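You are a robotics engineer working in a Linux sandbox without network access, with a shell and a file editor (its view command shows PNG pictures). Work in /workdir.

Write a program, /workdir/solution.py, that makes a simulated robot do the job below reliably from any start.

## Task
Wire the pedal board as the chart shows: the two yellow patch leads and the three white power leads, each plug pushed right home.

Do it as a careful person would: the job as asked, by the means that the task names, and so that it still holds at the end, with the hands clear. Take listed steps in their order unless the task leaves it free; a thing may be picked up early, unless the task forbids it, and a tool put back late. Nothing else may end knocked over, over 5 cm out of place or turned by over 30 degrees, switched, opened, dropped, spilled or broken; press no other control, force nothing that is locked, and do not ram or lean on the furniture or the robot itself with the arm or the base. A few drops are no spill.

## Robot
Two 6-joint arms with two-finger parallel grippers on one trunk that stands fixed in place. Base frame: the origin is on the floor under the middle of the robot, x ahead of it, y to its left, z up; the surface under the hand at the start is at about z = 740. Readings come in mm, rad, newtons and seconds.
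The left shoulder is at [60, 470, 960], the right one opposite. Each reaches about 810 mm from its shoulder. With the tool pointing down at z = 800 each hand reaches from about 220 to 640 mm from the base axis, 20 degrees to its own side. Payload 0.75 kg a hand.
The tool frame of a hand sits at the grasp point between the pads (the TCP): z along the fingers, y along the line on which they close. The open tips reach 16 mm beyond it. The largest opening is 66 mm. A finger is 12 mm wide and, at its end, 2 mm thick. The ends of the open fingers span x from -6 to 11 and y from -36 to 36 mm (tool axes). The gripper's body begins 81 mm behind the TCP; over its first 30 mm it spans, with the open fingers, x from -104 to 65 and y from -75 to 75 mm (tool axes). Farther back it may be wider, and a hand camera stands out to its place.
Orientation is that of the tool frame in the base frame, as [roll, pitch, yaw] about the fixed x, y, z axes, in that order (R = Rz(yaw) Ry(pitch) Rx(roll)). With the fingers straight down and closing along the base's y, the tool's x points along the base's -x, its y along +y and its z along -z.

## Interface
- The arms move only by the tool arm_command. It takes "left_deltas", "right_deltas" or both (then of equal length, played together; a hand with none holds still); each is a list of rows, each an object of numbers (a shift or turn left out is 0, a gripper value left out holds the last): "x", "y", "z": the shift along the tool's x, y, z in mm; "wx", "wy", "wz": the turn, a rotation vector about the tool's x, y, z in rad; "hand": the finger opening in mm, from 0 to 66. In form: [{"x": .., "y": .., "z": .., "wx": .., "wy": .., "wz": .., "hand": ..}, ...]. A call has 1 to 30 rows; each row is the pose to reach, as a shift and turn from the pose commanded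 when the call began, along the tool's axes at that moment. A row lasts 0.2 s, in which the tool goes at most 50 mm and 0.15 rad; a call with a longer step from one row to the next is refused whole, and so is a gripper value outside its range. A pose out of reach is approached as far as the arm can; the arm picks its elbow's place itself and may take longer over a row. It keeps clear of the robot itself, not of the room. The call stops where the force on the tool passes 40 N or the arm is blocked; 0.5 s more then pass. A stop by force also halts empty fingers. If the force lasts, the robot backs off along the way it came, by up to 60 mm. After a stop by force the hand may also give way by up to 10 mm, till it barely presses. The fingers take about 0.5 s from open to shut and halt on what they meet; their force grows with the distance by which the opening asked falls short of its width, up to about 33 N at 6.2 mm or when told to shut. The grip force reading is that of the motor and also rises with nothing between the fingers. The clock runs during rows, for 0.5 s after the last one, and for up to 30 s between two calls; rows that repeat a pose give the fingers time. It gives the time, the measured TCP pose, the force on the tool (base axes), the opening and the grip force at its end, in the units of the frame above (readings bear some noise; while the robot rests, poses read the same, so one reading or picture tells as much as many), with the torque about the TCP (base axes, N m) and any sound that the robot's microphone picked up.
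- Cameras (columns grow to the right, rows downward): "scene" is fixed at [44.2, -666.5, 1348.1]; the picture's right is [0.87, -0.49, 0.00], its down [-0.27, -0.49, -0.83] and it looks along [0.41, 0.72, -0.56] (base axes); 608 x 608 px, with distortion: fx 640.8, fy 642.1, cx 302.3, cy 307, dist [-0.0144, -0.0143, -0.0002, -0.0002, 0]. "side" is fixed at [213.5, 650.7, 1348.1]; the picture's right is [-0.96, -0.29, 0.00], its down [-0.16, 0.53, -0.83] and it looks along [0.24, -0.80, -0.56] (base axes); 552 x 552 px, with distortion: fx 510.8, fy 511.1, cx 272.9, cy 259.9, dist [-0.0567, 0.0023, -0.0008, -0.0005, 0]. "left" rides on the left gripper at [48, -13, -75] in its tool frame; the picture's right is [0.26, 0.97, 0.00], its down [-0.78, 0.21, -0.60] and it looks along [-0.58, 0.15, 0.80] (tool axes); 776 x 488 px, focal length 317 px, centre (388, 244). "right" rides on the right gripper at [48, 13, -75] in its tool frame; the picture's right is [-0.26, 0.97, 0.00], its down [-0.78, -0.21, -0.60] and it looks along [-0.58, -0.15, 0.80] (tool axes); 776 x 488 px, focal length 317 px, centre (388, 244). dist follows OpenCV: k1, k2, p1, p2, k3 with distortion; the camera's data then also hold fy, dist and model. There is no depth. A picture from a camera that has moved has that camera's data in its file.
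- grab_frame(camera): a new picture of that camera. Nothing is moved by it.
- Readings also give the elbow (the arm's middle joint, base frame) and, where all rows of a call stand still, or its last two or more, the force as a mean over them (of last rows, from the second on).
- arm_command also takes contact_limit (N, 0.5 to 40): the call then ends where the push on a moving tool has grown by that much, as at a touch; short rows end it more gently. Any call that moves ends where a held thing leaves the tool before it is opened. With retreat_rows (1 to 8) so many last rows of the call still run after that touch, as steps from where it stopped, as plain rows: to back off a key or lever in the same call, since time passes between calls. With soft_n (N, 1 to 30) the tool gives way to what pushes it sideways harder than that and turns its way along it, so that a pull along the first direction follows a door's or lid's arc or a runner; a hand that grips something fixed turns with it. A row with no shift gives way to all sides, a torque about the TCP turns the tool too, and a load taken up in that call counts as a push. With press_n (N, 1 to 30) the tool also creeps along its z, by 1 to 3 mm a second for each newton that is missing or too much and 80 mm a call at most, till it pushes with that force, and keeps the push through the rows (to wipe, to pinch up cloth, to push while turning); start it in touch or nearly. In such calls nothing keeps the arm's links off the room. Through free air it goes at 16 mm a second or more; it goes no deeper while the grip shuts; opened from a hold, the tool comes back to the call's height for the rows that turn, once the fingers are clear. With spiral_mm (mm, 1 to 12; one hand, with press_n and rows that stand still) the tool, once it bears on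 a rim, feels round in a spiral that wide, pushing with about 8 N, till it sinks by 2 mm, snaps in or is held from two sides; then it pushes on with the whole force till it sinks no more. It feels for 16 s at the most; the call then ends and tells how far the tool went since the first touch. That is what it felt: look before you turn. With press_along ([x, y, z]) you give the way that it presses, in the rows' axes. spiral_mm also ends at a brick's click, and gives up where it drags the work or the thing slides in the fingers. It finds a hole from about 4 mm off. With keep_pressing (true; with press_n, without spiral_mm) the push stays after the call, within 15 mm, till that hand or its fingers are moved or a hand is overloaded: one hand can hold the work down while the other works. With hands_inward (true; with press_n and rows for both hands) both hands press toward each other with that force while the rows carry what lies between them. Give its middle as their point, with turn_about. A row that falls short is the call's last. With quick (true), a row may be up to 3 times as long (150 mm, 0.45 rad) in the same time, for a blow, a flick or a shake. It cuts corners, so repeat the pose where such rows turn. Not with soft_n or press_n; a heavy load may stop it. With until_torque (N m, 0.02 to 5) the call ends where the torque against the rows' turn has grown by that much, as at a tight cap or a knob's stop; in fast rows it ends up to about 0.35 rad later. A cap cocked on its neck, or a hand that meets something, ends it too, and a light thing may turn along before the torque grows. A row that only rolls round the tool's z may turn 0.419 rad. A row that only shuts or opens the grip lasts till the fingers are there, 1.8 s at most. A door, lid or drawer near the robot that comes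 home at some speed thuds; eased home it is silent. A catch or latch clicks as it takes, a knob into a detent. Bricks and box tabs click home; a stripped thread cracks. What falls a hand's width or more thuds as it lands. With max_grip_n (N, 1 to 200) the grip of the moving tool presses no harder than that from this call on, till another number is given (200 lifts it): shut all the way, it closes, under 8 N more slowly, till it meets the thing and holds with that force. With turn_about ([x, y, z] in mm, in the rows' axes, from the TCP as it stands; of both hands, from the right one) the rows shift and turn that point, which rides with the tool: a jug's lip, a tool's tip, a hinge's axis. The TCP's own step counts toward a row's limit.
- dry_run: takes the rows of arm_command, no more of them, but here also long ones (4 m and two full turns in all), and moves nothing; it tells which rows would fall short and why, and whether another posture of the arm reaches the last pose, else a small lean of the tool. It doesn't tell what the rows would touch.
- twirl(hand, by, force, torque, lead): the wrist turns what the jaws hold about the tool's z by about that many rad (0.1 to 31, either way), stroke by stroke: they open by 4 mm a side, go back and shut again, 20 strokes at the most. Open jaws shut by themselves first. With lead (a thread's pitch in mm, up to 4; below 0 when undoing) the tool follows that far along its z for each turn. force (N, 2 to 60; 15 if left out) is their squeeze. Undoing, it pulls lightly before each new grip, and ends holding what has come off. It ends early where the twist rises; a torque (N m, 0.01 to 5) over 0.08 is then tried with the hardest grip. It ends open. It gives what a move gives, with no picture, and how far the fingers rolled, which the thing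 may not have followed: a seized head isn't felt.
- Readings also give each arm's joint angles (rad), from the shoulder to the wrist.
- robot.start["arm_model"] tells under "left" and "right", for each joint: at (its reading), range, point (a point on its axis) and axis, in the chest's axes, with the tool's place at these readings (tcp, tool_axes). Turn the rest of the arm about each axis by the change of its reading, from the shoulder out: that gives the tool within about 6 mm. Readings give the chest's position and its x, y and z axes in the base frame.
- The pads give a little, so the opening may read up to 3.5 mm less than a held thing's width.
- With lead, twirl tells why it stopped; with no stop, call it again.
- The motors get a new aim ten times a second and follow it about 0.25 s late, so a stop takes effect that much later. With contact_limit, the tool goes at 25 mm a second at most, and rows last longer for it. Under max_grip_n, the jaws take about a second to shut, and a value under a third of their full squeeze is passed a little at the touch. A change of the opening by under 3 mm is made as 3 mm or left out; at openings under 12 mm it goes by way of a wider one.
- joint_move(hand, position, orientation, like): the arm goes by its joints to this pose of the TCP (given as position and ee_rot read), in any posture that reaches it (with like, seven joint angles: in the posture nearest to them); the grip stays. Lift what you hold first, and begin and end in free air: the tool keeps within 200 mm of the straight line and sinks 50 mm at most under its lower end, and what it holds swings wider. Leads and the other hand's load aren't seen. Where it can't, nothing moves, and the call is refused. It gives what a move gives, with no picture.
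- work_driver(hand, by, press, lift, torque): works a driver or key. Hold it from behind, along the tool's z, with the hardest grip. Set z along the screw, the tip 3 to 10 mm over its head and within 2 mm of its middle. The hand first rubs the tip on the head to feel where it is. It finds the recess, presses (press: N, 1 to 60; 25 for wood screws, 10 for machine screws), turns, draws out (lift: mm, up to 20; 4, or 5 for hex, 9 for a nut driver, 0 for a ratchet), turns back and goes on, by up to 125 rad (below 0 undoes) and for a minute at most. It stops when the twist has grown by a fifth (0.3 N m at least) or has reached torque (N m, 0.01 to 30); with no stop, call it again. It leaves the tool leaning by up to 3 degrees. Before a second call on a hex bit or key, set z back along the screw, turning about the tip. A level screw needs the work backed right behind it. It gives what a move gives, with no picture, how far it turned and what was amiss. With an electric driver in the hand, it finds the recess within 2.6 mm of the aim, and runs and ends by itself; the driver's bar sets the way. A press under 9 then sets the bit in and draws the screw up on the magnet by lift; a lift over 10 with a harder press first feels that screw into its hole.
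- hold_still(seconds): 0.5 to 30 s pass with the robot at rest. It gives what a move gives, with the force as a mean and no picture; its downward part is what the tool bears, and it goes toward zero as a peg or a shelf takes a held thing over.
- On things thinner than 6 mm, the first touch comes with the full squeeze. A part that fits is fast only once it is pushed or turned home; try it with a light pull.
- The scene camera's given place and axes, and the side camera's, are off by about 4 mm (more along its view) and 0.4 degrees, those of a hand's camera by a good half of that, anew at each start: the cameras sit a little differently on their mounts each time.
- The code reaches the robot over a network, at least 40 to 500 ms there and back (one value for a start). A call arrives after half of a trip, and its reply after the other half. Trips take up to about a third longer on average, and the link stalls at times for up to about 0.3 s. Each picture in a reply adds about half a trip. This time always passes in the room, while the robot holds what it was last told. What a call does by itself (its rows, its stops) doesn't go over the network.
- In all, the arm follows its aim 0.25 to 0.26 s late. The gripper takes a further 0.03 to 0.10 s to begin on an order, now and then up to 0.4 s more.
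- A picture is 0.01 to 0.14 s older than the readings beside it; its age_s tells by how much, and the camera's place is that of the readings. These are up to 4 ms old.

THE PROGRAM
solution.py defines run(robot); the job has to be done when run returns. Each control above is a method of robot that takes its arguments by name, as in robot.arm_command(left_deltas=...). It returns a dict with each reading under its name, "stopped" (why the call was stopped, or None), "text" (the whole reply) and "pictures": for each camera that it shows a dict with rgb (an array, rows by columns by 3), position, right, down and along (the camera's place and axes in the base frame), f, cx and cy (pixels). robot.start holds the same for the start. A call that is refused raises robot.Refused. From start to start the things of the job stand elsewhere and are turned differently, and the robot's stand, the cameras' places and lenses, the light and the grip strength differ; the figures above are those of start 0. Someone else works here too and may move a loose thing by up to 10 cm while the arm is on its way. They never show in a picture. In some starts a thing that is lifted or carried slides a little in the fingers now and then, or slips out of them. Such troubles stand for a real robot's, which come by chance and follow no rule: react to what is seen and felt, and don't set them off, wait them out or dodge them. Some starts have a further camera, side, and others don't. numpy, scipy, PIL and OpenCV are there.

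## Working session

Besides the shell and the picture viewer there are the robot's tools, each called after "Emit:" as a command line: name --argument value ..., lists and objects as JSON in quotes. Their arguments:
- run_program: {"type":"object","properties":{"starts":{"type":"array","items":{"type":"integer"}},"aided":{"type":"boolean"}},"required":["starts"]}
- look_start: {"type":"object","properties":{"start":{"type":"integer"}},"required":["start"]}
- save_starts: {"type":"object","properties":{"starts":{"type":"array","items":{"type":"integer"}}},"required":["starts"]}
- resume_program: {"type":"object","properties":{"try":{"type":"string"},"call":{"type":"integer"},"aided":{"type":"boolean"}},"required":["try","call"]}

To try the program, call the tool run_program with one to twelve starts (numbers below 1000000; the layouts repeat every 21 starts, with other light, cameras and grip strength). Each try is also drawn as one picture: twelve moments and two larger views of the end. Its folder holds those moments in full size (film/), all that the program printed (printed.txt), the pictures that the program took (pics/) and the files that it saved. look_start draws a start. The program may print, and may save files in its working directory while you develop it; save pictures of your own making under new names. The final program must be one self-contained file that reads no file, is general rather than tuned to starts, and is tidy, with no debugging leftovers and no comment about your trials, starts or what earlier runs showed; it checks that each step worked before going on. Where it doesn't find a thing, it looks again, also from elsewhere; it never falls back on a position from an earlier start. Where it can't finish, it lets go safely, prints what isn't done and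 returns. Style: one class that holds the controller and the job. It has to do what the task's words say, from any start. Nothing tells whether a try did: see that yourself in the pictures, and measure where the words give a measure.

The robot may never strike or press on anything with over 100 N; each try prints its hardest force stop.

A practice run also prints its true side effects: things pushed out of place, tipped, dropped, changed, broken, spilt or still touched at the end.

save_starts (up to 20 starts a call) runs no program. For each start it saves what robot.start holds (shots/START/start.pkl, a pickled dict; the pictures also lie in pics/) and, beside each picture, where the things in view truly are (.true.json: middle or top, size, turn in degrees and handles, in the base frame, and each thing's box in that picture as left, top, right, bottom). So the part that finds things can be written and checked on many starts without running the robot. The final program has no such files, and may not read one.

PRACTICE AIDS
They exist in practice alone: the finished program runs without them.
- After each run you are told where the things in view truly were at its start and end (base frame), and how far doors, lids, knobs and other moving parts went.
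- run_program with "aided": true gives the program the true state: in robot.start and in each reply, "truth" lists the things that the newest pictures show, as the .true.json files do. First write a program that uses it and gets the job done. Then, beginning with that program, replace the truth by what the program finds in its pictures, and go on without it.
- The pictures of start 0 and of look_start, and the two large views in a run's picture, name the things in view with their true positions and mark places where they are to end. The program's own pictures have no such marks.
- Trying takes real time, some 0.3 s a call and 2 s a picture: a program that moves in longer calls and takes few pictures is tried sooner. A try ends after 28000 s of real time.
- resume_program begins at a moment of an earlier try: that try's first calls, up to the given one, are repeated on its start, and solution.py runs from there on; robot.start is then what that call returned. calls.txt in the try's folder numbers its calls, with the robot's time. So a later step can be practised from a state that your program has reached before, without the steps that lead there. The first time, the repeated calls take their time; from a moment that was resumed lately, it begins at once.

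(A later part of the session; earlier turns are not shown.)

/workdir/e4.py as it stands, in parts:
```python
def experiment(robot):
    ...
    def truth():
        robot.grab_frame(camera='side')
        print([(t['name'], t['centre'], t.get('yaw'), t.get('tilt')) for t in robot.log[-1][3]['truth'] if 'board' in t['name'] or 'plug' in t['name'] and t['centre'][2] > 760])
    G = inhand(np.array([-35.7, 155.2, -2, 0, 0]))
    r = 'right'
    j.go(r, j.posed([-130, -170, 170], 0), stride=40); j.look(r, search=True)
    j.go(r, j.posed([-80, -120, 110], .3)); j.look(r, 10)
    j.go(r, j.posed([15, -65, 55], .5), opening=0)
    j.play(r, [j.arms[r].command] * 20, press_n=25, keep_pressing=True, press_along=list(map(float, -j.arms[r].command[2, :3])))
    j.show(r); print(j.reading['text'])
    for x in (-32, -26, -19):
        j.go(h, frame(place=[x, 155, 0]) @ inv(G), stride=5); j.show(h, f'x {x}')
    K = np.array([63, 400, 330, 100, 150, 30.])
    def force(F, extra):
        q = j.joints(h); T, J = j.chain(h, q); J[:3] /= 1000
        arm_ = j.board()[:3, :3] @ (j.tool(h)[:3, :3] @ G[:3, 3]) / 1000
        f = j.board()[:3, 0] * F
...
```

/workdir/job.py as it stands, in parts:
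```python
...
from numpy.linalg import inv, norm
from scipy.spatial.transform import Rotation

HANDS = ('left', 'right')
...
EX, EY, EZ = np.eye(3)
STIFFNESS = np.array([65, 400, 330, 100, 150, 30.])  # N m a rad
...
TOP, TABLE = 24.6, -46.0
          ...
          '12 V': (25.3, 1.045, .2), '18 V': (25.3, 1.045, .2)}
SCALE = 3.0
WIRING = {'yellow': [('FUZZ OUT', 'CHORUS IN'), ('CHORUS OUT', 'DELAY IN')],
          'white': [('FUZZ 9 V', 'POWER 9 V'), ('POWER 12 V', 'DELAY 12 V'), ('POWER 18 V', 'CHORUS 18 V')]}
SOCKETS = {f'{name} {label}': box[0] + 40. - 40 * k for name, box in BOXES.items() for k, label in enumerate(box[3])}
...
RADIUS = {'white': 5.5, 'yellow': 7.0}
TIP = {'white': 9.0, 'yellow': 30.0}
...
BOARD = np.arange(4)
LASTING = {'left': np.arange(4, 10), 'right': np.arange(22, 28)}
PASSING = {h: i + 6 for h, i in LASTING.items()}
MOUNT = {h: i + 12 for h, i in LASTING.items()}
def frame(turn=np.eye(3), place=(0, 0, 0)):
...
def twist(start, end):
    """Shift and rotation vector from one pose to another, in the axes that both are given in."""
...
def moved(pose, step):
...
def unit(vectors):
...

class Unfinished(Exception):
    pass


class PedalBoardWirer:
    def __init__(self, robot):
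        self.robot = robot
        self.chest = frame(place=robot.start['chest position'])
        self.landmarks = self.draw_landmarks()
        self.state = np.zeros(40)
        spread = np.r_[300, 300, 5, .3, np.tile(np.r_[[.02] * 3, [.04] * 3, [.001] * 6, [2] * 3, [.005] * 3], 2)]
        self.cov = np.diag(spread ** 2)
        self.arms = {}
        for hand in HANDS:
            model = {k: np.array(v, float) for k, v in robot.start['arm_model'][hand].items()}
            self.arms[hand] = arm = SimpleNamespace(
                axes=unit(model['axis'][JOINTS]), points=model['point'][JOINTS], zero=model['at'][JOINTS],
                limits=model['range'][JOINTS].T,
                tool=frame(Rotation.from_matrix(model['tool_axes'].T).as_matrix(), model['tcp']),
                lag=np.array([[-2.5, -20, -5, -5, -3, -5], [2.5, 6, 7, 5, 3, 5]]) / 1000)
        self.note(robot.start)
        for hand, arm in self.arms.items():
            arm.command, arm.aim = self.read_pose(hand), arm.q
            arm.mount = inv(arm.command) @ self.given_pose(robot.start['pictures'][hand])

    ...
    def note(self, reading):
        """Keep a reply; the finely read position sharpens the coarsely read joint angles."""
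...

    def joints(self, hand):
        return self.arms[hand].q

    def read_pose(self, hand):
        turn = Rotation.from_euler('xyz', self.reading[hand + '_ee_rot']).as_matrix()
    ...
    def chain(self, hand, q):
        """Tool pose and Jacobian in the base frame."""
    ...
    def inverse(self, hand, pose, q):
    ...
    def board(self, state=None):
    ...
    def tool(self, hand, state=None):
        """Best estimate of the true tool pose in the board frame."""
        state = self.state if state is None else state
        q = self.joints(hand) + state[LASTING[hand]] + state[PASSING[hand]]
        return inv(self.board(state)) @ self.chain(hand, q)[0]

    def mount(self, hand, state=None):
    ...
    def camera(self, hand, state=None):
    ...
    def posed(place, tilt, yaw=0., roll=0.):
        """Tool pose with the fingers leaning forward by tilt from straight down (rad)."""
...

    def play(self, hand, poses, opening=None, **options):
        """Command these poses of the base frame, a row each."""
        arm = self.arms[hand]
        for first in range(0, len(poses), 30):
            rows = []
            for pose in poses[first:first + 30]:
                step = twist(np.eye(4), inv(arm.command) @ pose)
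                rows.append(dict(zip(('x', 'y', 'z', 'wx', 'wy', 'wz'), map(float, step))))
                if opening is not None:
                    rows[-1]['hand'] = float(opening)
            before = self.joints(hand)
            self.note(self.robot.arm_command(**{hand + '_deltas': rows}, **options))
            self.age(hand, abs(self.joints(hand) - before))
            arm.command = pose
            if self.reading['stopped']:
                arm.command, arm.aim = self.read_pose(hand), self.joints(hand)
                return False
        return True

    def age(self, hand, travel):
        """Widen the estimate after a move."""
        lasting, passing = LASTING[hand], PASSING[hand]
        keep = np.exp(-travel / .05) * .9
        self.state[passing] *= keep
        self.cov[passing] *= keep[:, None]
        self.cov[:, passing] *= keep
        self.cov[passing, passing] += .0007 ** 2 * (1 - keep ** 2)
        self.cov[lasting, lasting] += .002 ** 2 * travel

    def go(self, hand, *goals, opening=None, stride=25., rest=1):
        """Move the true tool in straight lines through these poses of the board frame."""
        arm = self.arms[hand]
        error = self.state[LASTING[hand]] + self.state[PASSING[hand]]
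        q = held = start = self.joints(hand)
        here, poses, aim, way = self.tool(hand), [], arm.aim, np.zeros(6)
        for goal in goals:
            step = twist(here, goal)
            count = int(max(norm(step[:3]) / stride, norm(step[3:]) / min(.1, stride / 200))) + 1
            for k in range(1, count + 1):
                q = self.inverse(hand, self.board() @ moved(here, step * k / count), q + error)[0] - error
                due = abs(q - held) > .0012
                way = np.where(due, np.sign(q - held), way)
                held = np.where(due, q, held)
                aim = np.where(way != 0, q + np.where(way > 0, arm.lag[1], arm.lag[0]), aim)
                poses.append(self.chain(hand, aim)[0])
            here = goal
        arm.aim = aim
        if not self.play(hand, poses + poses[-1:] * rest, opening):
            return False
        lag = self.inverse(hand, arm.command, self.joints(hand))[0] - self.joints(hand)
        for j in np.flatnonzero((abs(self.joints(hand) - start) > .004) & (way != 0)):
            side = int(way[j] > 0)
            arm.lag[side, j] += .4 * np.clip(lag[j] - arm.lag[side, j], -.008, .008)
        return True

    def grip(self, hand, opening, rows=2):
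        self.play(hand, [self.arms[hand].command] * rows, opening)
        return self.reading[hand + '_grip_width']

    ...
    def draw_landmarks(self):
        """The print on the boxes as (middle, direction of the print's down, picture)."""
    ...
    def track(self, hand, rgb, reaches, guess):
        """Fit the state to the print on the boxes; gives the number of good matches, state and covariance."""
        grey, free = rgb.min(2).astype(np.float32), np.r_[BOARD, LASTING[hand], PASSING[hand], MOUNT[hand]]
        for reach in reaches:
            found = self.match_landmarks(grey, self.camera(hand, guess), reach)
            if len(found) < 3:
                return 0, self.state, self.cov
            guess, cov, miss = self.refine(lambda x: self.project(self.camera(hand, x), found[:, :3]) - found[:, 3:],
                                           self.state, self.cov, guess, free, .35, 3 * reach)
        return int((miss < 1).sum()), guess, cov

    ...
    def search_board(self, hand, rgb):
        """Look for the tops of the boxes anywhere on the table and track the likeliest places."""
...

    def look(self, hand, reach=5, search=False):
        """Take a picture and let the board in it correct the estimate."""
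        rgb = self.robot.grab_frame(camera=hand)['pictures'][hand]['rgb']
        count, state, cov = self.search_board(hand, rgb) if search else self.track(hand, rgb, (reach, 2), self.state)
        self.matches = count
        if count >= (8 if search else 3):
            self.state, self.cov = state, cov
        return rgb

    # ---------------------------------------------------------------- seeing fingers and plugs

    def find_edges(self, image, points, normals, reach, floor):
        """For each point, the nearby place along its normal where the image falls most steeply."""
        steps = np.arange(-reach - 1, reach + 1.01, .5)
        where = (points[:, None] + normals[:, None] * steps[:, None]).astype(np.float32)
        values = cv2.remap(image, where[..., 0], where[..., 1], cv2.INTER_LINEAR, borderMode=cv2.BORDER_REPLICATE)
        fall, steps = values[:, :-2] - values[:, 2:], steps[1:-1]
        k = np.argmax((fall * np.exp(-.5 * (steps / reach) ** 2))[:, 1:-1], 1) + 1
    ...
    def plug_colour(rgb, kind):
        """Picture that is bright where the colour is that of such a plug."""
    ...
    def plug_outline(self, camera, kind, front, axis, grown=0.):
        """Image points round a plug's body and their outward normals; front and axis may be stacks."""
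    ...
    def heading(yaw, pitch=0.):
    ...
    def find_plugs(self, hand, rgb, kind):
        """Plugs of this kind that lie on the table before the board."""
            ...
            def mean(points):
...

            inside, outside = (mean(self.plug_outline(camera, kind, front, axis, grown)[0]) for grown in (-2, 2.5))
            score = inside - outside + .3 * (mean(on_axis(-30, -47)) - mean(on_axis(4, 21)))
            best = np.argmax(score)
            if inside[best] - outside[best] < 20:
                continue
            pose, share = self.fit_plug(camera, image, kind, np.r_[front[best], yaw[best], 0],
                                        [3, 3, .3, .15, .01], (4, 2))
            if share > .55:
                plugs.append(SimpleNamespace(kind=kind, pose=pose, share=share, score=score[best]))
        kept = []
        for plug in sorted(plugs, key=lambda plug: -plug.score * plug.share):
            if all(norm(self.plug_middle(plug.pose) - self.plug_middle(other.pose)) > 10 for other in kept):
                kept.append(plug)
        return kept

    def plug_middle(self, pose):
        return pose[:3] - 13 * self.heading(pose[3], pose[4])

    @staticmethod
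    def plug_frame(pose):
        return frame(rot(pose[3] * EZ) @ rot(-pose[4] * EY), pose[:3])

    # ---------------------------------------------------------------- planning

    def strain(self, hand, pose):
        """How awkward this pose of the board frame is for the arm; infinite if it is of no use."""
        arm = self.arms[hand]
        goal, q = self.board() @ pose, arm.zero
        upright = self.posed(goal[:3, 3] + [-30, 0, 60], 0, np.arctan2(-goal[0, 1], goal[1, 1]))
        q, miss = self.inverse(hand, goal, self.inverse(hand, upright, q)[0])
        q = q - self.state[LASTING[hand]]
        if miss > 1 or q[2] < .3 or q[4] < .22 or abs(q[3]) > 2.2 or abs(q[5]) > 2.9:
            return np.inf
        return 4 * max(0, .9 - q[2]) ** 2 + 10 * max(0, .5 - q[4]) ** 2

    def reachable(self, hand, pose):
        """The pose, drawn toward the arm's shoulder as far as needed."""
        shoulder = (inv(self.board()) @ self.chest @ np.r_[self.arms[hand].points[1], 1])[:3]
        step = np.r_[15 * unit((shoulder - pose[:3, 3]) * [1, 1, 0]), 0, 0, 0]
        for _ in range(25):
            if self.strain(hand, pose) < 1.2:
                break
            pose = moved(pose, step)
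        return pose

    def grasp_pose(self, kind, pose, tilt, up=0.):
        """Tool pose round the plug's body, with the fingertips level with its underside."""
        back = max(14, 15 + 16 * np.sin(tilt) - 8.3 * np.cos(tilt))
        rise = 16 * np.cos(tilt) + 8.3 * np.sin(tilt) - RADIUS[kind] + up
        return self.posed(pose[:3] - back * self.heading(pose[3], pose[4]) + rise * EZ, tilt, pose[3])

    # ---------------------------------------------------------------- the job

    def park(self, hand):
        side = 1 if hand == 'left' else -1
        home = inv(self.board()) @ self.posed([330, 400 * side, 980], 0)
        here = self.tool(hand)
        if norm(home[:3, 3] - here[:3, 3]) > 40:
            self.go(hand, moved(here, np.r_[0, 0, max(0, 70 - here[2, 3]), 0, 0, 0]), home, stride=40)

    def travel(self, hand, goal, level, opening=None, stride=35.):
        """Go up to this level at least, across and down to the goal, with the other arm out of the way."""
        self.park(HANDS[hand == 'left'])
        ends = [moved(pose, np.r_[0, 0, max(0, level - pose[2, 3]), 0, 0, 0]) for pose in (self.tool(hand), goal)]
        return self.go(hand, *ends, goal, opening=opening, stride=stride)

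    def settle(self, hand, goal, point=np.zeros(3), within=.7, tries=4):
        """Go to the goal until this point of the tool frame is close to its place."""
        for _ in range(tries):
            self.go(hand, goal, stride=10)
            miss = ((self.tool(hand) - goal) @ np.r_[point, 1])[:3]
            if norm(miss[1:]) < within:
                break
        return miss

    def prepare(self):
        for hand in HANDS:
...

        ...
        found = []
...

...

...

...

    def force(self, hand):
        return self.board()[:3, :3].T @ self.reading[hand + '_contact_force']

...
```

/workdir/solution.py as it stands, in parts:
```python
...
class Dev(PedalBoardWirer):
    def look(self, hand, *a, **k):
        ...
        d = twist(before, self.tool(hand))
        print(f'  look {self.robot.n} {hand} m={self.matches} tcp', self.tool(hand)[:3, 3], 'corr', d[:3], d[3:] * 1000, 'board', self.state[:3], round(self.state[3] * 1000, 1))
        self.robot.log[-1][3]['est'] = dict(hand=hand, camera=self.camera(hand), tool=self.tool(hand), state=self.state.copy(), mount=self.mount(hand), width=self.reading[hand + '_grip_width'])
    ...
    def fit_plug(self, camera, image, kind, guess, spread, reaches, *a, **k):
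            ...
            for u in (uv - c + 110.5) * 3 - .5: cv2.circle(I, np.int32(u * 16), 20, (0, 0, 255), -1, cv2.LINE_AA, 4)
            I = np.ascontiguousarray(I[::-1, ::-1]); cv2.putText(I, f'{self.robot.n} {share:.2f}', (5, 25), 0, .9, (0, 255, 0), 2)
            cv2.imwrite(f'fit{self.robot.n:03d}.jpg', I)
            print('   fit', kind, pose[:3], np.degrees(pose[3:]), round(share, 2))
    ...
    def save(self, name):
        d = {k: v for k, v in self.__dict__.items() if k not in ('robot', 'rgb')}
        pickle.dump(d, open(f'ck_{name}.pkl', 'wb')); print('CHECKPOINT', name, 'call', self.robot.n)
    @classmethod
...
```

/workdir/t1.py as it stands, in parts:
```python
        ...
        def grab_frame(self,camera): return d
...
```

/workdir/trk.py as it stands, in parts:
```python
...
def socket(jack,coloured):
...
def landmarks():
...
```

```bash
cd /workdir; python3 - <<'E'
s=open('job.py').read()
s=s[:s.index("    # ---------------------------------------------------------------- planning")]
s=s.replace('''class Unfinished(Exception):
    pass
''','''def shifted(pose, x=0., y=0., z=0.):
    return frame(pose[:3, :3], pose[:3, 3] + [x, y, z])


class Setback(Exception):
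    """A step did not work; it may be tried again."""


class Unfinished(Exception):
    """The job cannot go on."""
''')
s=s.replace("""SCALE = 3.0
""","""SCALE = 3.0
TILTS = np.radians([0, 10, 20, 30, 40, 50])
""")
s=s.replace("""                lag=np.array([[-2.5""","""                hold=None, tilt=0., sighted=False,
                lag=np.array([[-2.5""")
s=s.replace("""        self.arms = {}
""","""        self.plugs, self.arms = [], {}
""")
# play: subdivide long steps
old=s[s.index("    def play("):s.index("    def age(")]
new='''    def play(self, hand, poses, opening=None):
        """Command these poses of the base frame in turn; False if the robot stopped short."""
        arm, path = self.arms[hand], []
        for last, pose in zip([arm.command] + poses, poses):
            step = twist(last, pose)
            count = int(max(norm(step[:3]) / 48, norm(step[3:]) / .14)) + 1
            path += [moved(last, step * (k + 1) / count) for k in range(count)]
        for first in range(0, len(path), 30):
            rows = []
            for pose in path[first:first + 30]:
                step = twist(np.eye(4), inv(arm.command) @ pose)
                rows.append(dict(zip(('x', 'y', 'z', 'wx', 'wy', 'wz'), map(float, step))))
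                if opening is not None:
                    rows[-1]['hand'] = float(opening)
            before = arm.q
            self.note(self.robot.arm_command(**{hand + '_deltas': rows}))
            self.age(hand, abs(arm.q - before))
            arm.command = pose
            if self.reading['stopped']:
                arm.command, arm.aim = self.read_pose(hand), arm.q
                return False
        return True

'''
s=s.replace(old,new)
s=s.replace("""    def joints(self, hand):
        return self.arms[hand].q

""","")
s=s.replace("q = self.joints(hand) + state","q = self.arms[hand].q + state").replace("self.joints(hand)","arm.q")
s=s.replace("""poses[-1:] * rest, opening):
            return False
""","""poses[-1:], opening):
            raise Setback(self.reading['stopped'])
""").replace(", stride=25., rest=1)",", stride=25.)").replace("""-.008, .008)
        return True
""","""-.008, .008)
""")
s=s.replace("if len(found) < 3:","if len(found) < 2:")
old=s[s.index("    def look("):s.index("    # ---------------------------------------------------------------- seeing fingers")]
new='''    def doubt_board(self, shift):
        self.cov[BOARD, BOARD] += np.array([shift, shift, 0, shift / 200]) ** 2

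    def find_board(self, hand, rgb):
        """Search the whole picture for the board, which may have been moved."""
        before, cov, arm = self.board(), self.cov.copy(), self.arms[hand]
        if arm.sighted:
            self.doubt_board(60)
        count, state, spread = self.search_board(hand, rgb)
        if count < 7:
            self.cov = cov
            return False
        self.state, self.cov, arm.sighted = state, spread, True
        change = inv(self.board()) @ before
        for plug in self.loose():
            plug.pose = np.r_[(change @ np.r_[plug.pose[:3], 1])[:3], plug.pose[3] + np.arcsin(change[1, 0]), 0]
        return True

    def look(self, hand, expected=0):
        """Take a picture and let the board in it correct the estimate; insist on so many landmarks."""
        rgb = self.robot.grab_frame(camera=hand)['pictures'][hand]['rgb']
        count, state, cov = self.track(hand, rgb, (9, 4, 2) if expected else (5, 2), self.state)
        self.matches = count
        if count >= max(2, expected) and self.arms[hand].sighted:
            self.state, self.cov = state, cov
        elif expected and not self.find_board(hand, rgb):
            raise Setback('the board is not in sight')
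        return rgb

'''
s=s.replace(old,new)
s=s.replace("if share > .55:","if share > .78 and score[best] > 90 and pose[0] < -12:")
s=s.replace("""        kept = []
        for plug in sorted(plugs, key=lambda plug: -plug.score * plug.share):
            if all(""","""        return plugs

    def distinct(self, plugs):
        kept = []
        for plug in sorted(plugs, key=lambda plug: -plug.score * plug.share):
            if all(""")
s+='''    # ---------------------------------------------------------------- planning

    def strain(self, hand, pose):
        """How awkward this pose of the board frame is for the arm; infinite if it is of no use."""
        corners = np.array([[x, side * y, z, 1] for side in (-1, 1) for x, y, z in (
            (-104, 75, -81), (65, 75, -81), (65, 75, -111), (22, 45, -40), (-20, 45, -40), (0, 15, 16))]) @ pose.T
        if ((corners[:, 0] > -3) & (corners[:, 2] < 45) & (abs(corners[:, 1]) < 280)).any():
            return np.inf
        goal = self.board() @ pose
        upright = self.posed(goal[:3, 3] + [-30, 0, 60], 0, np.arctan2(-goal[0, 1], goal[1, 1]))
        q, miss = self.inverse(hand, goal, self.inverse(hand, upright, self.arms[hand].zero)[0])
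        q = q - self.state[LASTING[hand]]
        if miss > 1 or q[2] < .3 or q[4] < .22 or abs(q[3]) > 2.2 or abs(q[5]) > 2.9:
            return np.inf
        return 4 * max(0, .9 - q[2]) ** 2 + 10 * max(0, .5 - q[4]) ** 2

    def reachable(self, hand, pose):
        """The pose, drawn toward the arm's shoulder as far as needed."""
        shoulder = (inv(self.board()) @ self.chest @ np.r_[self.arms[hand].points[1], 1])[:3]
        step = 15 * unit((shoulder - pose[:3, 3]) * [1, 1, 0])
        for _ in range(25):
            if self.strain(hand, pose) < 1.2:
                break
            pose = shifted(pose, *step)
        return pose

    def grasp_pose(self, kind, pose, tilt, up=0.):
        """Tool pose round the plug's body, with the fingertips level with its underside."""
        back = max(14, 14 + 16 * np.sin(tilt) - 8.3 * np.cos(tilt))
        rise = 16 * np.cos(tilt) + 8.3 * np.sin(tilt) - RADIUS[kind] + up
        return self.posed(pose[:3] - back * self.heading(pose[3], pose[4]) + rise * EZ, tilt, pose[3])

    def grasp_costs(self, kind, pose):
        """Strain for each hand (rows) and tilt (columns) of holding a plug in this pose."""
        return np.array([[self.strain(hand, self.grasp_pose(kind, pose, tilt)) for tilt in TILTS] for hand in HANDS])

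    def socket_costs(self, kind, socket):
        return 2 * self.grasp_costs(kind, np.array([0, SOCKETS[socket], 0, 0, 0])) + [np.inf, 2, .6, .1, 0, .3]

    def loose(self, kind=None):
        return [plug for plug in self.plugs if not plug.seated and kind in (None, plug.kind)]

    def assign(self, kind, found):
        """Pair the plugs into leads and give each lead the sockets that are easiest for it."""
        def mismatch(a, b):
            gap = b.pose[:3] - a.pose[:3]
            return abs(norm(gap) - 48) + abs(gap @ self.heading(a.pose[3])) + 50 * (1 - np.cos(a.pose[3] - b.pose[3]))

        plugs = min(permutations(found, 2 * len(WIRING[kind])),
                    key=lambda order: sum(map(mismatch, order[::2], order[1::2])))
        leads = [sorted(lead, key=lambda plug: -plug.pose[1]) for lead in zip(plugs[::2], plugs[1::2])]
        sockets = {name: self.socket_costs(kind, name) for pair in WIRING[kind] for name in pair}
        grasps = {id(plug): self.grasp_costs(kind, plug.pose) for plug in plugs}

        def effort(lead, pair):
            ways = [abs(plug.pose[1] - SOCKETS[name]) for plug, name in zip(lead, pair)]
            return min(ways) / 50 + max(ways) / 200 + sum(
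                min((grasps[id(plug)] + sockets[name]).min(), sockets[name].min() + 3) for plug, name in zip(lead, pair))

        for lead, pair in zip(leads, min(permutations(WIRING[kind]), key=lambda pairs: sum(map(effort, leads, pairs)))):
            for plug, partner, name in zip(lead, lead[::-1], pair):
                plug.partner, plug.socket, plug.seated, plug.slack, plug.setbacks = partner, name, False, 3, 0
                self.plugs.append(plug)

    def next_plug(self):
        """Finish a lead that is begun; else take the lead that will cover the fewest loose plugs."""
        def rank(plug):
            span = [y for end in (plug, plug.partner) for y in (end.pose[1], SOCKETS[end.socket])]
            covered = sum(min(span) - 15 < other.pose[1] < max(span) + 15 for other in self.loose()
                          if other is not plug and other is not plug.partner)
            begun = plug.partner.seated or plug.slack > 3 or plug.partner.slack > 3
            return plug.setbacks // 3, not begun, covered, abs(plug.pose[1] - SOCKETS[plug.socket])

        return min(self.loose(), key=rank)

    def staging(self, plug, grasps, sockets):
        """Where to lay a plug that no arm can take to its socket at once; gives that pose and the costs."""
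        best = np.inf, None, None
        for x in (-65, -100):
            for y in np.arange(-240, 241, 20.):
                pose = np.array([x, y, TABLE + RADIUS[plug.kind], 0, 0])
                gaps = [abs(other.pose[1] - y) for other in self.loose() if other is not plug]
                cost = (abs(y - plug.pose[1]) + abs(y - SOCKETS[plug.socket]) - x) / 200
                cost += max(0, 40 - min(gaps, default=40)) / 5 + max(0, abs(y - plug.partner.pose[1]) - 230) / 20
                if cost < best[0] and min(plug.pose[1], SOCKETS[plug.socket]) - 90 < y < max(
                        plug.pose[1], SOCKETS[plug.socket]) + 90:
                    there = self.grasp_costs(plug.kind, pose)
                    carry = grasps + there + [.4, .2, .1, 0, 0, .2]
                    best = min(best, (cost + carry.min() + (there + sockets).min(), pose, carry), key=lambda b: b[0])
        return best

    # ---------------------------------------------------------------- moving about

    def park(self, hand):
        home = inv(self.board()) @ self.posed([330, 400 if hand == 'left' else -400, 980], 0)
        here = self.tool(hand)
        if norm(home[:3, 3] - here[:3, 3]) > 60:
            self.go(hand, shifted(here, z=max(0, 90 - here[2, 3])), home, stride=45)

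    def travel(self, hand, goal, level, opening=None, stride=40.):
        """Go up to this level at least, across and down to the goal, with the other arm out of the way."""
        other = HANDS[hand == 'left']
        nearest = [(self.board() @ pose)[1, 3] for pose in (self.tool(hand), goal)]
        if min(abs(y - self.read_pose(other)[1, 3]) for y in nearest) < 300:
            self.park(other)
        ends = [shifted(pose, z=max(0, level - pose[2, 3])) for pose in (self.tool(hand), goal)]
        self.go(hand, *ends, goal, opening=opening, stride=stride)

    def press(self, hand, force, lead=0.):
        """Square the held plug up where it is and load the joints so that it pushes straight with this force (N)."""
        arm, plug = self.arms[hand], self.held(hand)
        error = self.state[LASTING[hand]] + self.state[PASSING[hand]]
        mouth = plug[:3, 3] - plug[:3, 0] * plug[0, 3]
        goal = self.board() @ frame(place=np.r_[plug[0, 3] + lead, mouth[1:]]) @ inv(arm.hold)
        q = self.inverse(hand, goal, arm.q + error)[0] - error
        jac, ahead = self.chain(hand, q)[1], self.board()[:3, 0]
        torque = force * jac.T @ np.r_[ahead, np.cross(goal[:3, :3] @ arm.hold[:3, 3], ahead)] / 1000
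        way = np.linalg.solve(jac, np.r_[ahead, 0, 0, 0])
        lag = np.r_[np.where(way > 0, arm.lag[1], arm.lag[0])[:3], arm.lag.mean(0)[3:]]
        aim, arm.aim = arm.aim, q + lag + torque / STIFFNESS
        return self.play(hand, [self.chain(hand, aim + (arm.aim - aim) * t)[0] for t in (.5, 1, 1)])

    # ---------------------------------------------------------------- finding the work

    def prepare(self):
        """Calibrate both cameras on the fingers and on the board."""
        for hand in HANDS:
            rgb = self.robot.start['pictures'][hand]['rgb']
            self.fit_fingers(hand, rgb)
            self.find_board(hand, rgb)
        for hand, side in zip(HANDS, (1, -1)):
            for x, y in ((380, 130), (340, 230), (330, 60), (420, 200)):
                if not self.arms[hand].sighted:
                    self.travel(hand, inv(self.board()) @ self.posed([x, y * side, 990], 0), 150)
                    self.find_board(hand, self.look(hand))
            if not self.arms[hand].sighted:
                raise Unfinished('the pedal board was not found')

    def survey(self, x, y, kinds):
        """Look down on this place of the table; gives the plugs seen."""
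        hand = HANDS[int((self.board() @ [x, y, 0, 1])[1] < 0)]
        self.travel(hand, self.reachable(hand, self.posed([x, y, 140], 0)), 100, 66)
        rgb = self.look(hand, 6)
        return [plug for kind in kinds for plug in self.find_plugs(hand, rgb, kind)]

    def find_leads(self):
        found = []
        for k, (x, y) in enumerate(VIEWS):
            found = self.distinct(found + self.survey(x, y, RADIUS))
            if k >= 3 and all(sum(plug.kind == kind for plug in found) >= 2 * len(WIRING[kind]) for kind in WIRING):
                break
        else:
            raise Unfinished('not all plugs were found')
        for kind in WIRING:
            self.assign(kind, [plug for plug in found if plug.kind == kind][:8])

    def locate(self, plug):
        """Find the loose plugs of this one's kind again and tell which is which."""
        known, found = self.loose(plug.kind), []

        def cost(old, new):
            if new is None:
                return 12
            turn = norm(self.heading(old.pose[3]) - self.heading(new.pose[3]))
            return np.log1p(((norm(old.pose[:2] - new.pose[:2]) + 20 * turn) / old.slack) ** 2)

        views, missing = list(VIEWS), known
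        for k in range(len(VIEWS) + 2):
            target = max(missing, key=lambda other: abs(other.pose[1] - plug.pose[1])).pose
            view = (min(target[0] - 50, -100), target[1]) if k < 2 else min(views, key=lambda v: abs(v[1] - target[1]))
            views = [other for other in views if other != view]
            found = self.distinct(found + self.survey(*view, [plug.kind]))
            costs = np.array([[cost(old, new) for new in found + [None] * len(known)] for old in known])
            matched = [(found + [None] * len(known))[i] for i in linear_sum_assignment(costs)[1]]
            missing = [old for old, new in zip(known, matched) if new is None]
            if not missing:
                break
        for old, new in zip(known, matched):
            if new is not None:
                old.pose, old.slack = new.pose, 3
        if any(old is plug for old in missing):
            raise Setback('the plug is not to be seen')

    # ---------------------------------------------------------------- handling a plug

    def held(self, hand):
        return self.tool(hand) @ self.arms[hand].hold

    def check_grip(self, hand, kind):
        if abs(self.reading[hand + '_grip_width'] - (2 * RADIUS[kind] - 1.5)) > 1.6:
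            raise Setback('the fingers do not hold the plug')

    def see_hold(self, hand, kind, rgb):
        """Measure how the plug sits between the fingers."""
        arm = self.arms[hand]
        self.check_grip(hand, kind)
        upright = self.posed([0, 0, 0], arm.tilt)
        plug = upright @ arm.hold
        guess = np.array([plug[0, 3], 0, plug[2, 3], 0, np.arcsin(plug[2, 0])])
        pose, share = self.fit_plug(upright @ self.mount(hand), self.plug_colour(rgb, kind), kind, guess,
                                    [3, .3, 3, .006, .1], (12, 8, 4, 2))
        if share < .5:
            raise Setback('the plug sits badly in the fingers')
        arm.hold = inv(upright) @ self.plug_frame(pose)

    def pick(self, hand, plug, tilt):
        kind, arm, level = plug.kind, self.arms[hand], TABLE + RADIUS[plug.kind]
        self.travel(hand, self.grasp_pose(kind, plug.pose, tilt, 55), 70, 30)
        for up, opening in ((20, 30), (6, 2 * RADIUS[kind] + 9)):
            rgb = self.look(hand)
            pose, share = self.fit_plug(self.camera(hand), self.plug_colour(rgb, kind), kind, plug.pose,
                                        [3, 3, 1.5, .1, .05], (12, 12, 6, 3, 2))
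            if share < .55:
                raise Setback('the plug is not where it was')
            plug.pose = pose if self.plug_middle(pose)[2] > level + 2.5 else np.r_[pose[:2], level, pose[3], 0]
            self.go(hand, self.grasp_pose(kind, plug.pose, tilt, up), opening=opening, stride=12)
        goal = self.grasp_pose(kind, plug.pose, tilt, -.5)
        for _ in range(3):
            self.go(hand, goal, stride=10)
            miss = (inv(self.plug_frame(plug.pose)) @ (self.tool(hand) - goal))[:3, 3]
            if (abs(miss) < [2.5, 2, 1.5]).all():
                break
        plug.slack, plug.partner.slack = 30, 60
        self.grip(hand, 0, 3)
        self.check_grip(hand, kind)
        arm.tilt, arm.hold = tilt, inv(self.grasp_pose(kind, np.zeros(5), tilt))

    def lay(self, hand, plug, pose):
        """Put the held plug down on the table."""
        goal = self.grasp_pose(plug.kind, pose, self.arms[hand].tilt, 1.5)
        self.travel(hand, shifted(goal, z=10), min(30, goal[2, 3] + norm(goal[:2, 3] - self.tool(hand)[:2, 3])), stride=20)
        self.go(hand, goal, stride=6)
        plug.pose = pose
        self.release(hand)

    def release(self, hand):
        self.arms[hand].hold = None
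        self.grip(hand, min(66, max(22, self.reading[hand + '_grip_width'] + 12)))
        here = self.tool(hand)
        self.go(hand, shifted(here, z=max(0, 60 - here[2, 3])), stride=20)

    def enter(self, hand, plug):
        """Bring the held plug's tip into the mouth of its socket."""
        arm, kind = self.arms[hand], plug.kind

        def tip_at(x, y=0., z=0.):
            return frame(place=[x - TIP[kind], SOCKETS[plug.socket] + y, z]) @ inv(arm.hold)

        self.travel(hand, tip_at(-15, 0, 30), 45, stride=20)
        plug.pose = np.r_[self.held(hand)[:2, 3], plug.pose[2], 0, 0]
        self.see_hold(hand, kind, self.look(hand, 3))
        for y, z in ((0, 0), (0, 0), (0, 2), (0, -2), (2, 0), (-2, 0), (2, 2), (-2, -2), (-2, 2), (2, -2)):
            self.go(hand, tip_at(-12, y, z), tip_at(-9, y, z), stride=10)
            self.see_hold(hand, kind, self.look(hand))
            for x in (-5, -2, .5):
                self.go(hand, tip_at(x, y, z), stride=5)
            depths = []
            for force in (4, 7, 9):
                self.press(hand, force)
                depths.append(self.held(hand)[0, 3] + TIP[kind])
                if depths[-1] > 3.5 or depths[-1] > max(2, depths[0] + 1.2):
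                    return
            self.press(hand, 0)
            self.go(hand, shifted(self.tool(hand), x=-6), stride=5)
        raise Setback('the plug does not find its socket')

    def push_home(self, hand, plug):
        """Push harder whenever the plug stops, until it stays flush under a firm push."""
        force = 10
        for _ in range(30):
            before = self.held(hand)[0, 3]
            if not self.press(hand, force, 1.):
                break
            gap = -self.held(hand)[0, 3]
            if gap < -3 or before + gap > -.4 and force >= (16 if gap < 1.5 else 22):
                break
            if before + gap > -1.5:
                force = min(force + 2, 22)
        self.press(hand, 0)
        self.doubt_board(1.5)
        self.see_hold(hand, plug.kind, self.look(hand))
        return self.held(hand)[0, 3] > -1.5

    def wire(self, plug):
        """Take the plug to its socket, or to a place from where an arm can."""
        self.locate(plug)
        grasps, sockets = self.grasp_costs(plug.kind, plug.pose), self.socket_costs(plug.kind, plug.socket)
        costs, stage = grasps + sockets, None
        if costs.min() > sockets.min() + 2.5:
            _, spot, carry = self.staging(plug, grasps, sockets)
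            if spot is not None:
                stage, costs = spot, carry
        if np.isinf(costs.min()):
            raise Setback('the plug is out of reach')
        side, k = np.unravel_index(costs.argmin(), costs.shape)
        hand = HANDS[side]
        self.pick(hand, plug, TILTS[k])
        if stage is not None:
            return self.lay(hand, plug, stage)
        self.enter(hand, plug)
        if not any(self.push_home(hand, plug) for _ in range(2)):
            raise Setback('the plug does not go home')
        plug.seated, plug.pose = True, np.array([0, SOCKETS[plug.socket], 0, 0, 0])
        self.release(hand)

    def recover(self, plug):
        """After a setback, put down what is held and lift the hands."""
        for hand, arm in self.arms.items():
            if arm.hold is not None and self.reading[hand + '_grip_width'] > 5:
                clear = min(0, -TIP[plug.kind] - 25 - self.held(hand)[0, 3])
                self.go(hand, shifted(self.tool(hand), x=clear), stride=8)
                self.lay(hand, plug, np.array([-70, self.held(hand)[1, 3], TABLE + RADIUS[plug.kind], 0, 0]))
            elif self.tool(hand)[2, 3] < 55:
                self.release(hand)

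    def run(self):
        self.prepare()
        self.find_leads()
        for _ in range(24):
            if not self.loose():
                break
            plug = self.next_plug()
            try:
                self.wire(plug)
            except Setback as why:
                print(f'{plug.socket}: {why}')
                plug.setbacks += 1
                self.recover(plug)
        for hand in HANDS:
            self.park(hand)
'''
s=s.replace("from scipy.spatial","from scipy.optimize import linear_sum_assignment\nfrom scipy.spatial")
s=s.replace("TILTS = ","VIEWS = [(-110, 200), (-110, 70), (-110, -70), (-110, -200), (-70, -270), (-70, -135), (-70, 0), (-70, 135),\n         (-70, 270), (-200, 160), (-200, 0), (-200, -160)]\nTILTS = ")
open('job.py','w').write(s)
E
cat > dev.py <<'E'


# ======================= development harness =======================
import pickle, time, os, traceback, sys, builtins
np.set_printoptions(linewidth=200, suppress=True, precision=1)
LOG = open('log.txt', 'w')
def print(*a): builtins.print(*a, file=LOG, flush=True)
f = lambda v, n=1: '[' + ' '.join(f'{x:.{n}f}' for x in v) + ']'
class Proxy:
    def __init__(self, robot):
        self.r = robot; self.start = robot.start; self.Refused = robot.Refused; self.log = []; self.n = 0; self.top = 0
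    def __getattr__(self, name):
        def call(**kw):
            out = getattr(self.r, name)(**kw); self.n += 1
            self.log.append((self.n, name, kw if name != 'arm_command' else list(kw), {k: v for k, v in out.items() if k not in ('pictures', 'text')}))
            if out.get('stopped'): print('! STOP', self.n, out['stopped'])
            for l in out.get('text', '').split('\n'):
                if not l.startswith(('left', 'right', 'chest', 't:', 'taken', 'stopped')) and l.strip(): print('! TEXT', self.n, l[:200])
            return out
        return call
class Dev(PedalBoardWirer):
    def look(self, hand, *a, **k):
        before = self.tool(hand); B = PedalBoardWirer.look
        try: self.rgb = B(self, hand, *a, **k)
        finally:
            d = twist(before, self.tool(hand))
            print(f'    look {self.robot.n} {hand} m={self.matches} tcp', f(self.tool(hand)[:3, 3]), 'corr', f(d[:3]), f(d[3:] * 1000, 0), 'board', f(self.state[:3]), round(self.state[3] * 1000, 1))
            self.robot.log[-1][3]['est'] = dict(hand=hand, camera=self.camera(hand), tool=self.tool(hand), state=self.state.copy(), mount=self.mount(hand), width=self.reading[hand + '_grip_width'], board=self.board(), tilt=self.arms[hand].tilt)
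        return self.rgb
    def find_board(self, hand, rgb):
        ok = super().find_board(hand, rgb); print('  find_board', self.robot.n, hand, ok, f(self.state[:3]), round(self.state[3] * 1000, 1)); return ok
    def fit_fingers(self, hand, rgb):
        share = super().fit_fingers(hand, rgb); print('  fingers', hand, round(share, 2), f(self.state[MOUNT[hand]][:3]), f(self.state[MOUNT[hand]][3:] * 1000)); return share
    def fit_plug(self, camera, image, kind, guess, spread, reaches, *a, **k):
        out = super().fit_plug(camera, image, kind, guess, spread, reaches, *a, **k); pose, share = out[:2]
        if reaches[0] > 4:
            uv, n = self.plug_outline(camera, kind, pose[:3], self.heading(pose[3], pose[4]))
            c = np.int32(np.clip(uv.mean(0), [110, 110], [665, 377]))
            I = cv2.resize(self.rgb[c[1] - 110:c[1] + 110, c[0] - 110:c[0] + 110, ::-1], None, fx=2, fy=2, interpolation=cv2.INTER_CUBIC)
            for u in (uv - c + 110.5) * 2 - .5: cv2.circle(I, np.int32(u * 16), 18, (0, 0, 255), -1, cv2.LINE_AA, 4)
            I = np.ascontiguousarray(I[::-1, ::-1]); cv2.putText(I, f'{self.robot.n} {share:.2f}', (5, 25), 0, .9, (0, 255, 0), 2)
            cv2.imwrite(f'fit{self.robot.n:03d}.jpg', I)
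            print('     fit', kind, f(pose[:3]), f(np.degrees(pose[3:])), round(share, 2))
        return out
    def survey(self, *a):
        P = super().survey(*a); print('     seen', *[f'{p.kind[0]}{f([p.pose[0], p.pose[1], np.degrees(p.pose[3])], 0)}{p.share:.2f}/{p.score:.0f}' for p in self.distinct(P)]); return P
    def find_leads(self):
        super().find_leads()
        for p in self.plugs: print('  plan', p.kind, f([p.pose[0], p.pose[1], np.degrees(p.pose[3])], 0), p.socket, SOCKETS[p.socket])
    def wire(self, plug):
        self.save(str(self.robot.n)); print(f'WIRE {self.robot.n} {plug.socket} {SOCKETS[plug.socket]} real {time.time() - T0:.0f}')
        try: return super().wire(plug)
        except Setback as e: print('! SETBACK', self.robot.n, e); raise
    def pick(self, hand, plug, tilt):
        print(f' PICK {self.robot.n} {hand} tilt {np.degrees(tilt):.0f} at', f([plug.pose[0], plug.pose[1], np.degrees(plug.pose[3])], 0))
        try: super().pick(hand, plug, tilt)
        finally: self.show(hand, '   picked')
    def lay(self, hand, plug, pose, *a):
        print(f' LAY {self.robot.n}', f(pose)); super().lay(hand, plug, pose, *a)
    def enter(self, hand, plug):
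        self.cur = plug; print(f' ENTER {self.robot.n} q', f(self.arms[hand].q, 2)); super().enter(hand, plug)
    def push_home(self, hand, plug, *a, **k):
        self.cur = plug; ok = super().push_home(hand, plug, *a, **k); self.show(hand, f' HOME {ok}', True); return ok
    def press(self, hand, force, *a, **k):
        if not getattr(self, 'pressing', 0): self.show(hand, '      at  ', True)
        self.pressing = force
        ok = super().press(hand, force, *a, **k); self.show(hand, f'      F {force:2.0f}', True); return ok
    def save(self, name):
        d = {k: v for k, v in self.__dict__.items() if k not in ('robot', 'rgb', 'landmarks')}
        d['reading'] = {k: v for k, v in d['reading'].items() if k != 'pictures'}
        pickle.dump(d, open(f'ck_{name}.pkl', 'wb'))
    @classmethod
    def load(cls, robot, run, n):
        j = cls.__new__(cls); j.__dict__.update(pickle.load(open(f'/workdir/runs/{run}/ck_{n}.pkl', 'rb'))); j.robot = robot; robot.n = n
        j.landmarks = j.draw_landmarks()
        return j
    def show(self, hand, tag='', tip=False):
        r = self.reading; arm = self.arms[hand]
        P = self.held(hand) @ frame(place=[TIP[self.cur.kind], 0, 0]) if tip else self.tool(hand)
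        print(tag, self.robot.n, f(P[:3, 3] - ([0, SOCKETS[self.cur.socket], 0] if tip else 0)), f(np.degrees([P[1, 0], P[2, 0]])) if tip else '', 'F', f(self.board()[:3, :3].T @ r[hand + '_contact_force']), 'w', r[hand + '_grip_width'], r[hand + '_grasp_force'])
def run(robot):
    global T0
    p = Proxy(robot); T0 = time.time()
    try: experiment(p)
    except Exception: print(traceback.format_exc())
    pickle.dump(p.log, open('log.pkl', 'wb')); print('END real', round(time.time() - T0), 'calls', p.n)
def experiment(robot):
    Dev(robot).run()
E
cat job.py dev.py > solution.py; python3 -c "import ast;ast.parse(open('solution.py').read())"; python3 -m pyflakes job.py 2>&1 | head
```

```text
python3.13: No module named pyflakes
```

Emit:
run_program --starts '[0]' --aided true

```text
start 0: the program ran to its end; ended at 879 s after 504 calls; force stops 0; side effects: none; picture: runs/019_start0/film.png
truly, at the start (base frame, mm): yellow patch lead middle [341.0, 82.0, 743.0]; yellow patch plug middle [450.0, 112.0, 747.0], turned 93.0 degrees; yellow patch plug middle [453.0, 64.0, 747.0], turned 93.0 degrees; yellow patch lead middle [357.0, -93.0, 743.0]; yellow patch plug middle [469.0, -107.0, 747.0], turned 70.0 degrees; yellow patch plug middle [453.0, -152.0, 747.0], turned 70.0 degrees; white power lead middle [346.0, 178.0, 742.0]; white power plug middle [456.0, 205.0, 745.0], turned 92.0 degrees; white power plug middle [457.0, 157.0, 745.0], turned 92.0 degrees; white power lead middle [342.0, 14.0, 742.0]; white power plug middle [455.0, 22.0, 745.0], turned 82.0 degrees; white power plug middle [448.0, -25.0, 745.0], turned 82.0 degrees; white power lead middle [311.0, -277.0, 742.0]; white power plug middle [418.0, -241.0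, 745.0], turned 96.0 degrees; white power plug middle [423.0, -289.0, 745.0], turned 96.0 degrees; red-tipped pole piece middle [380.0, 355.0, 754.0], turned -90.0 degrees
truly, at the end (base frame, mm): yellow patch lead middle [436.0, 50.0, 802.0]; yellow patch plug middle [523.0, 122.0, 786.0], turned 90.0 degrees; yellow patch plug middle [521.0, -58.0, 786.0], turned 89.0 degrees; yellow patch lead middle [417.0, -160.0, 767.0]; yellow patch plug middle [522.0, -138.0, 786.0], turned 90.0 degrees; yellow patch plug middle [522.0, -188.0, 786.0], turned 90.0 degrees; white power lead middle [415.0, 21.0, 751.0]; white power plug middle [458.0, 193.0, 746.0], turned 161.0 degrees; white power plug middle [512.0, -97.0, 785.0], turned 89.0 degrees; white power lead middle [412.0, 93.0, 763.0]; white power plug middle [510.0, 162.0, 786.0], turned 91.0 degrees; white power plug middle [513.0, 72.0, 786.0], turned 90.0 degrees; white power lead middle [387.0, -219.0, 753.0]; white power plug middle [468.0, -232.0, 746.0], turned 55.0 degrees; white power plug middle [511.0, -228.0, 786.0], turned 90.0 degrees; blue-tipped pole piece middle [380.0, 415.0, 754.0], turned -90.0 degrees
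truly, parts that move: brown flat box left front ear turns from 90 (shut) to 0 (open) degrees: -0 at the start, -0 to -0 on the way, -0 at the end
```

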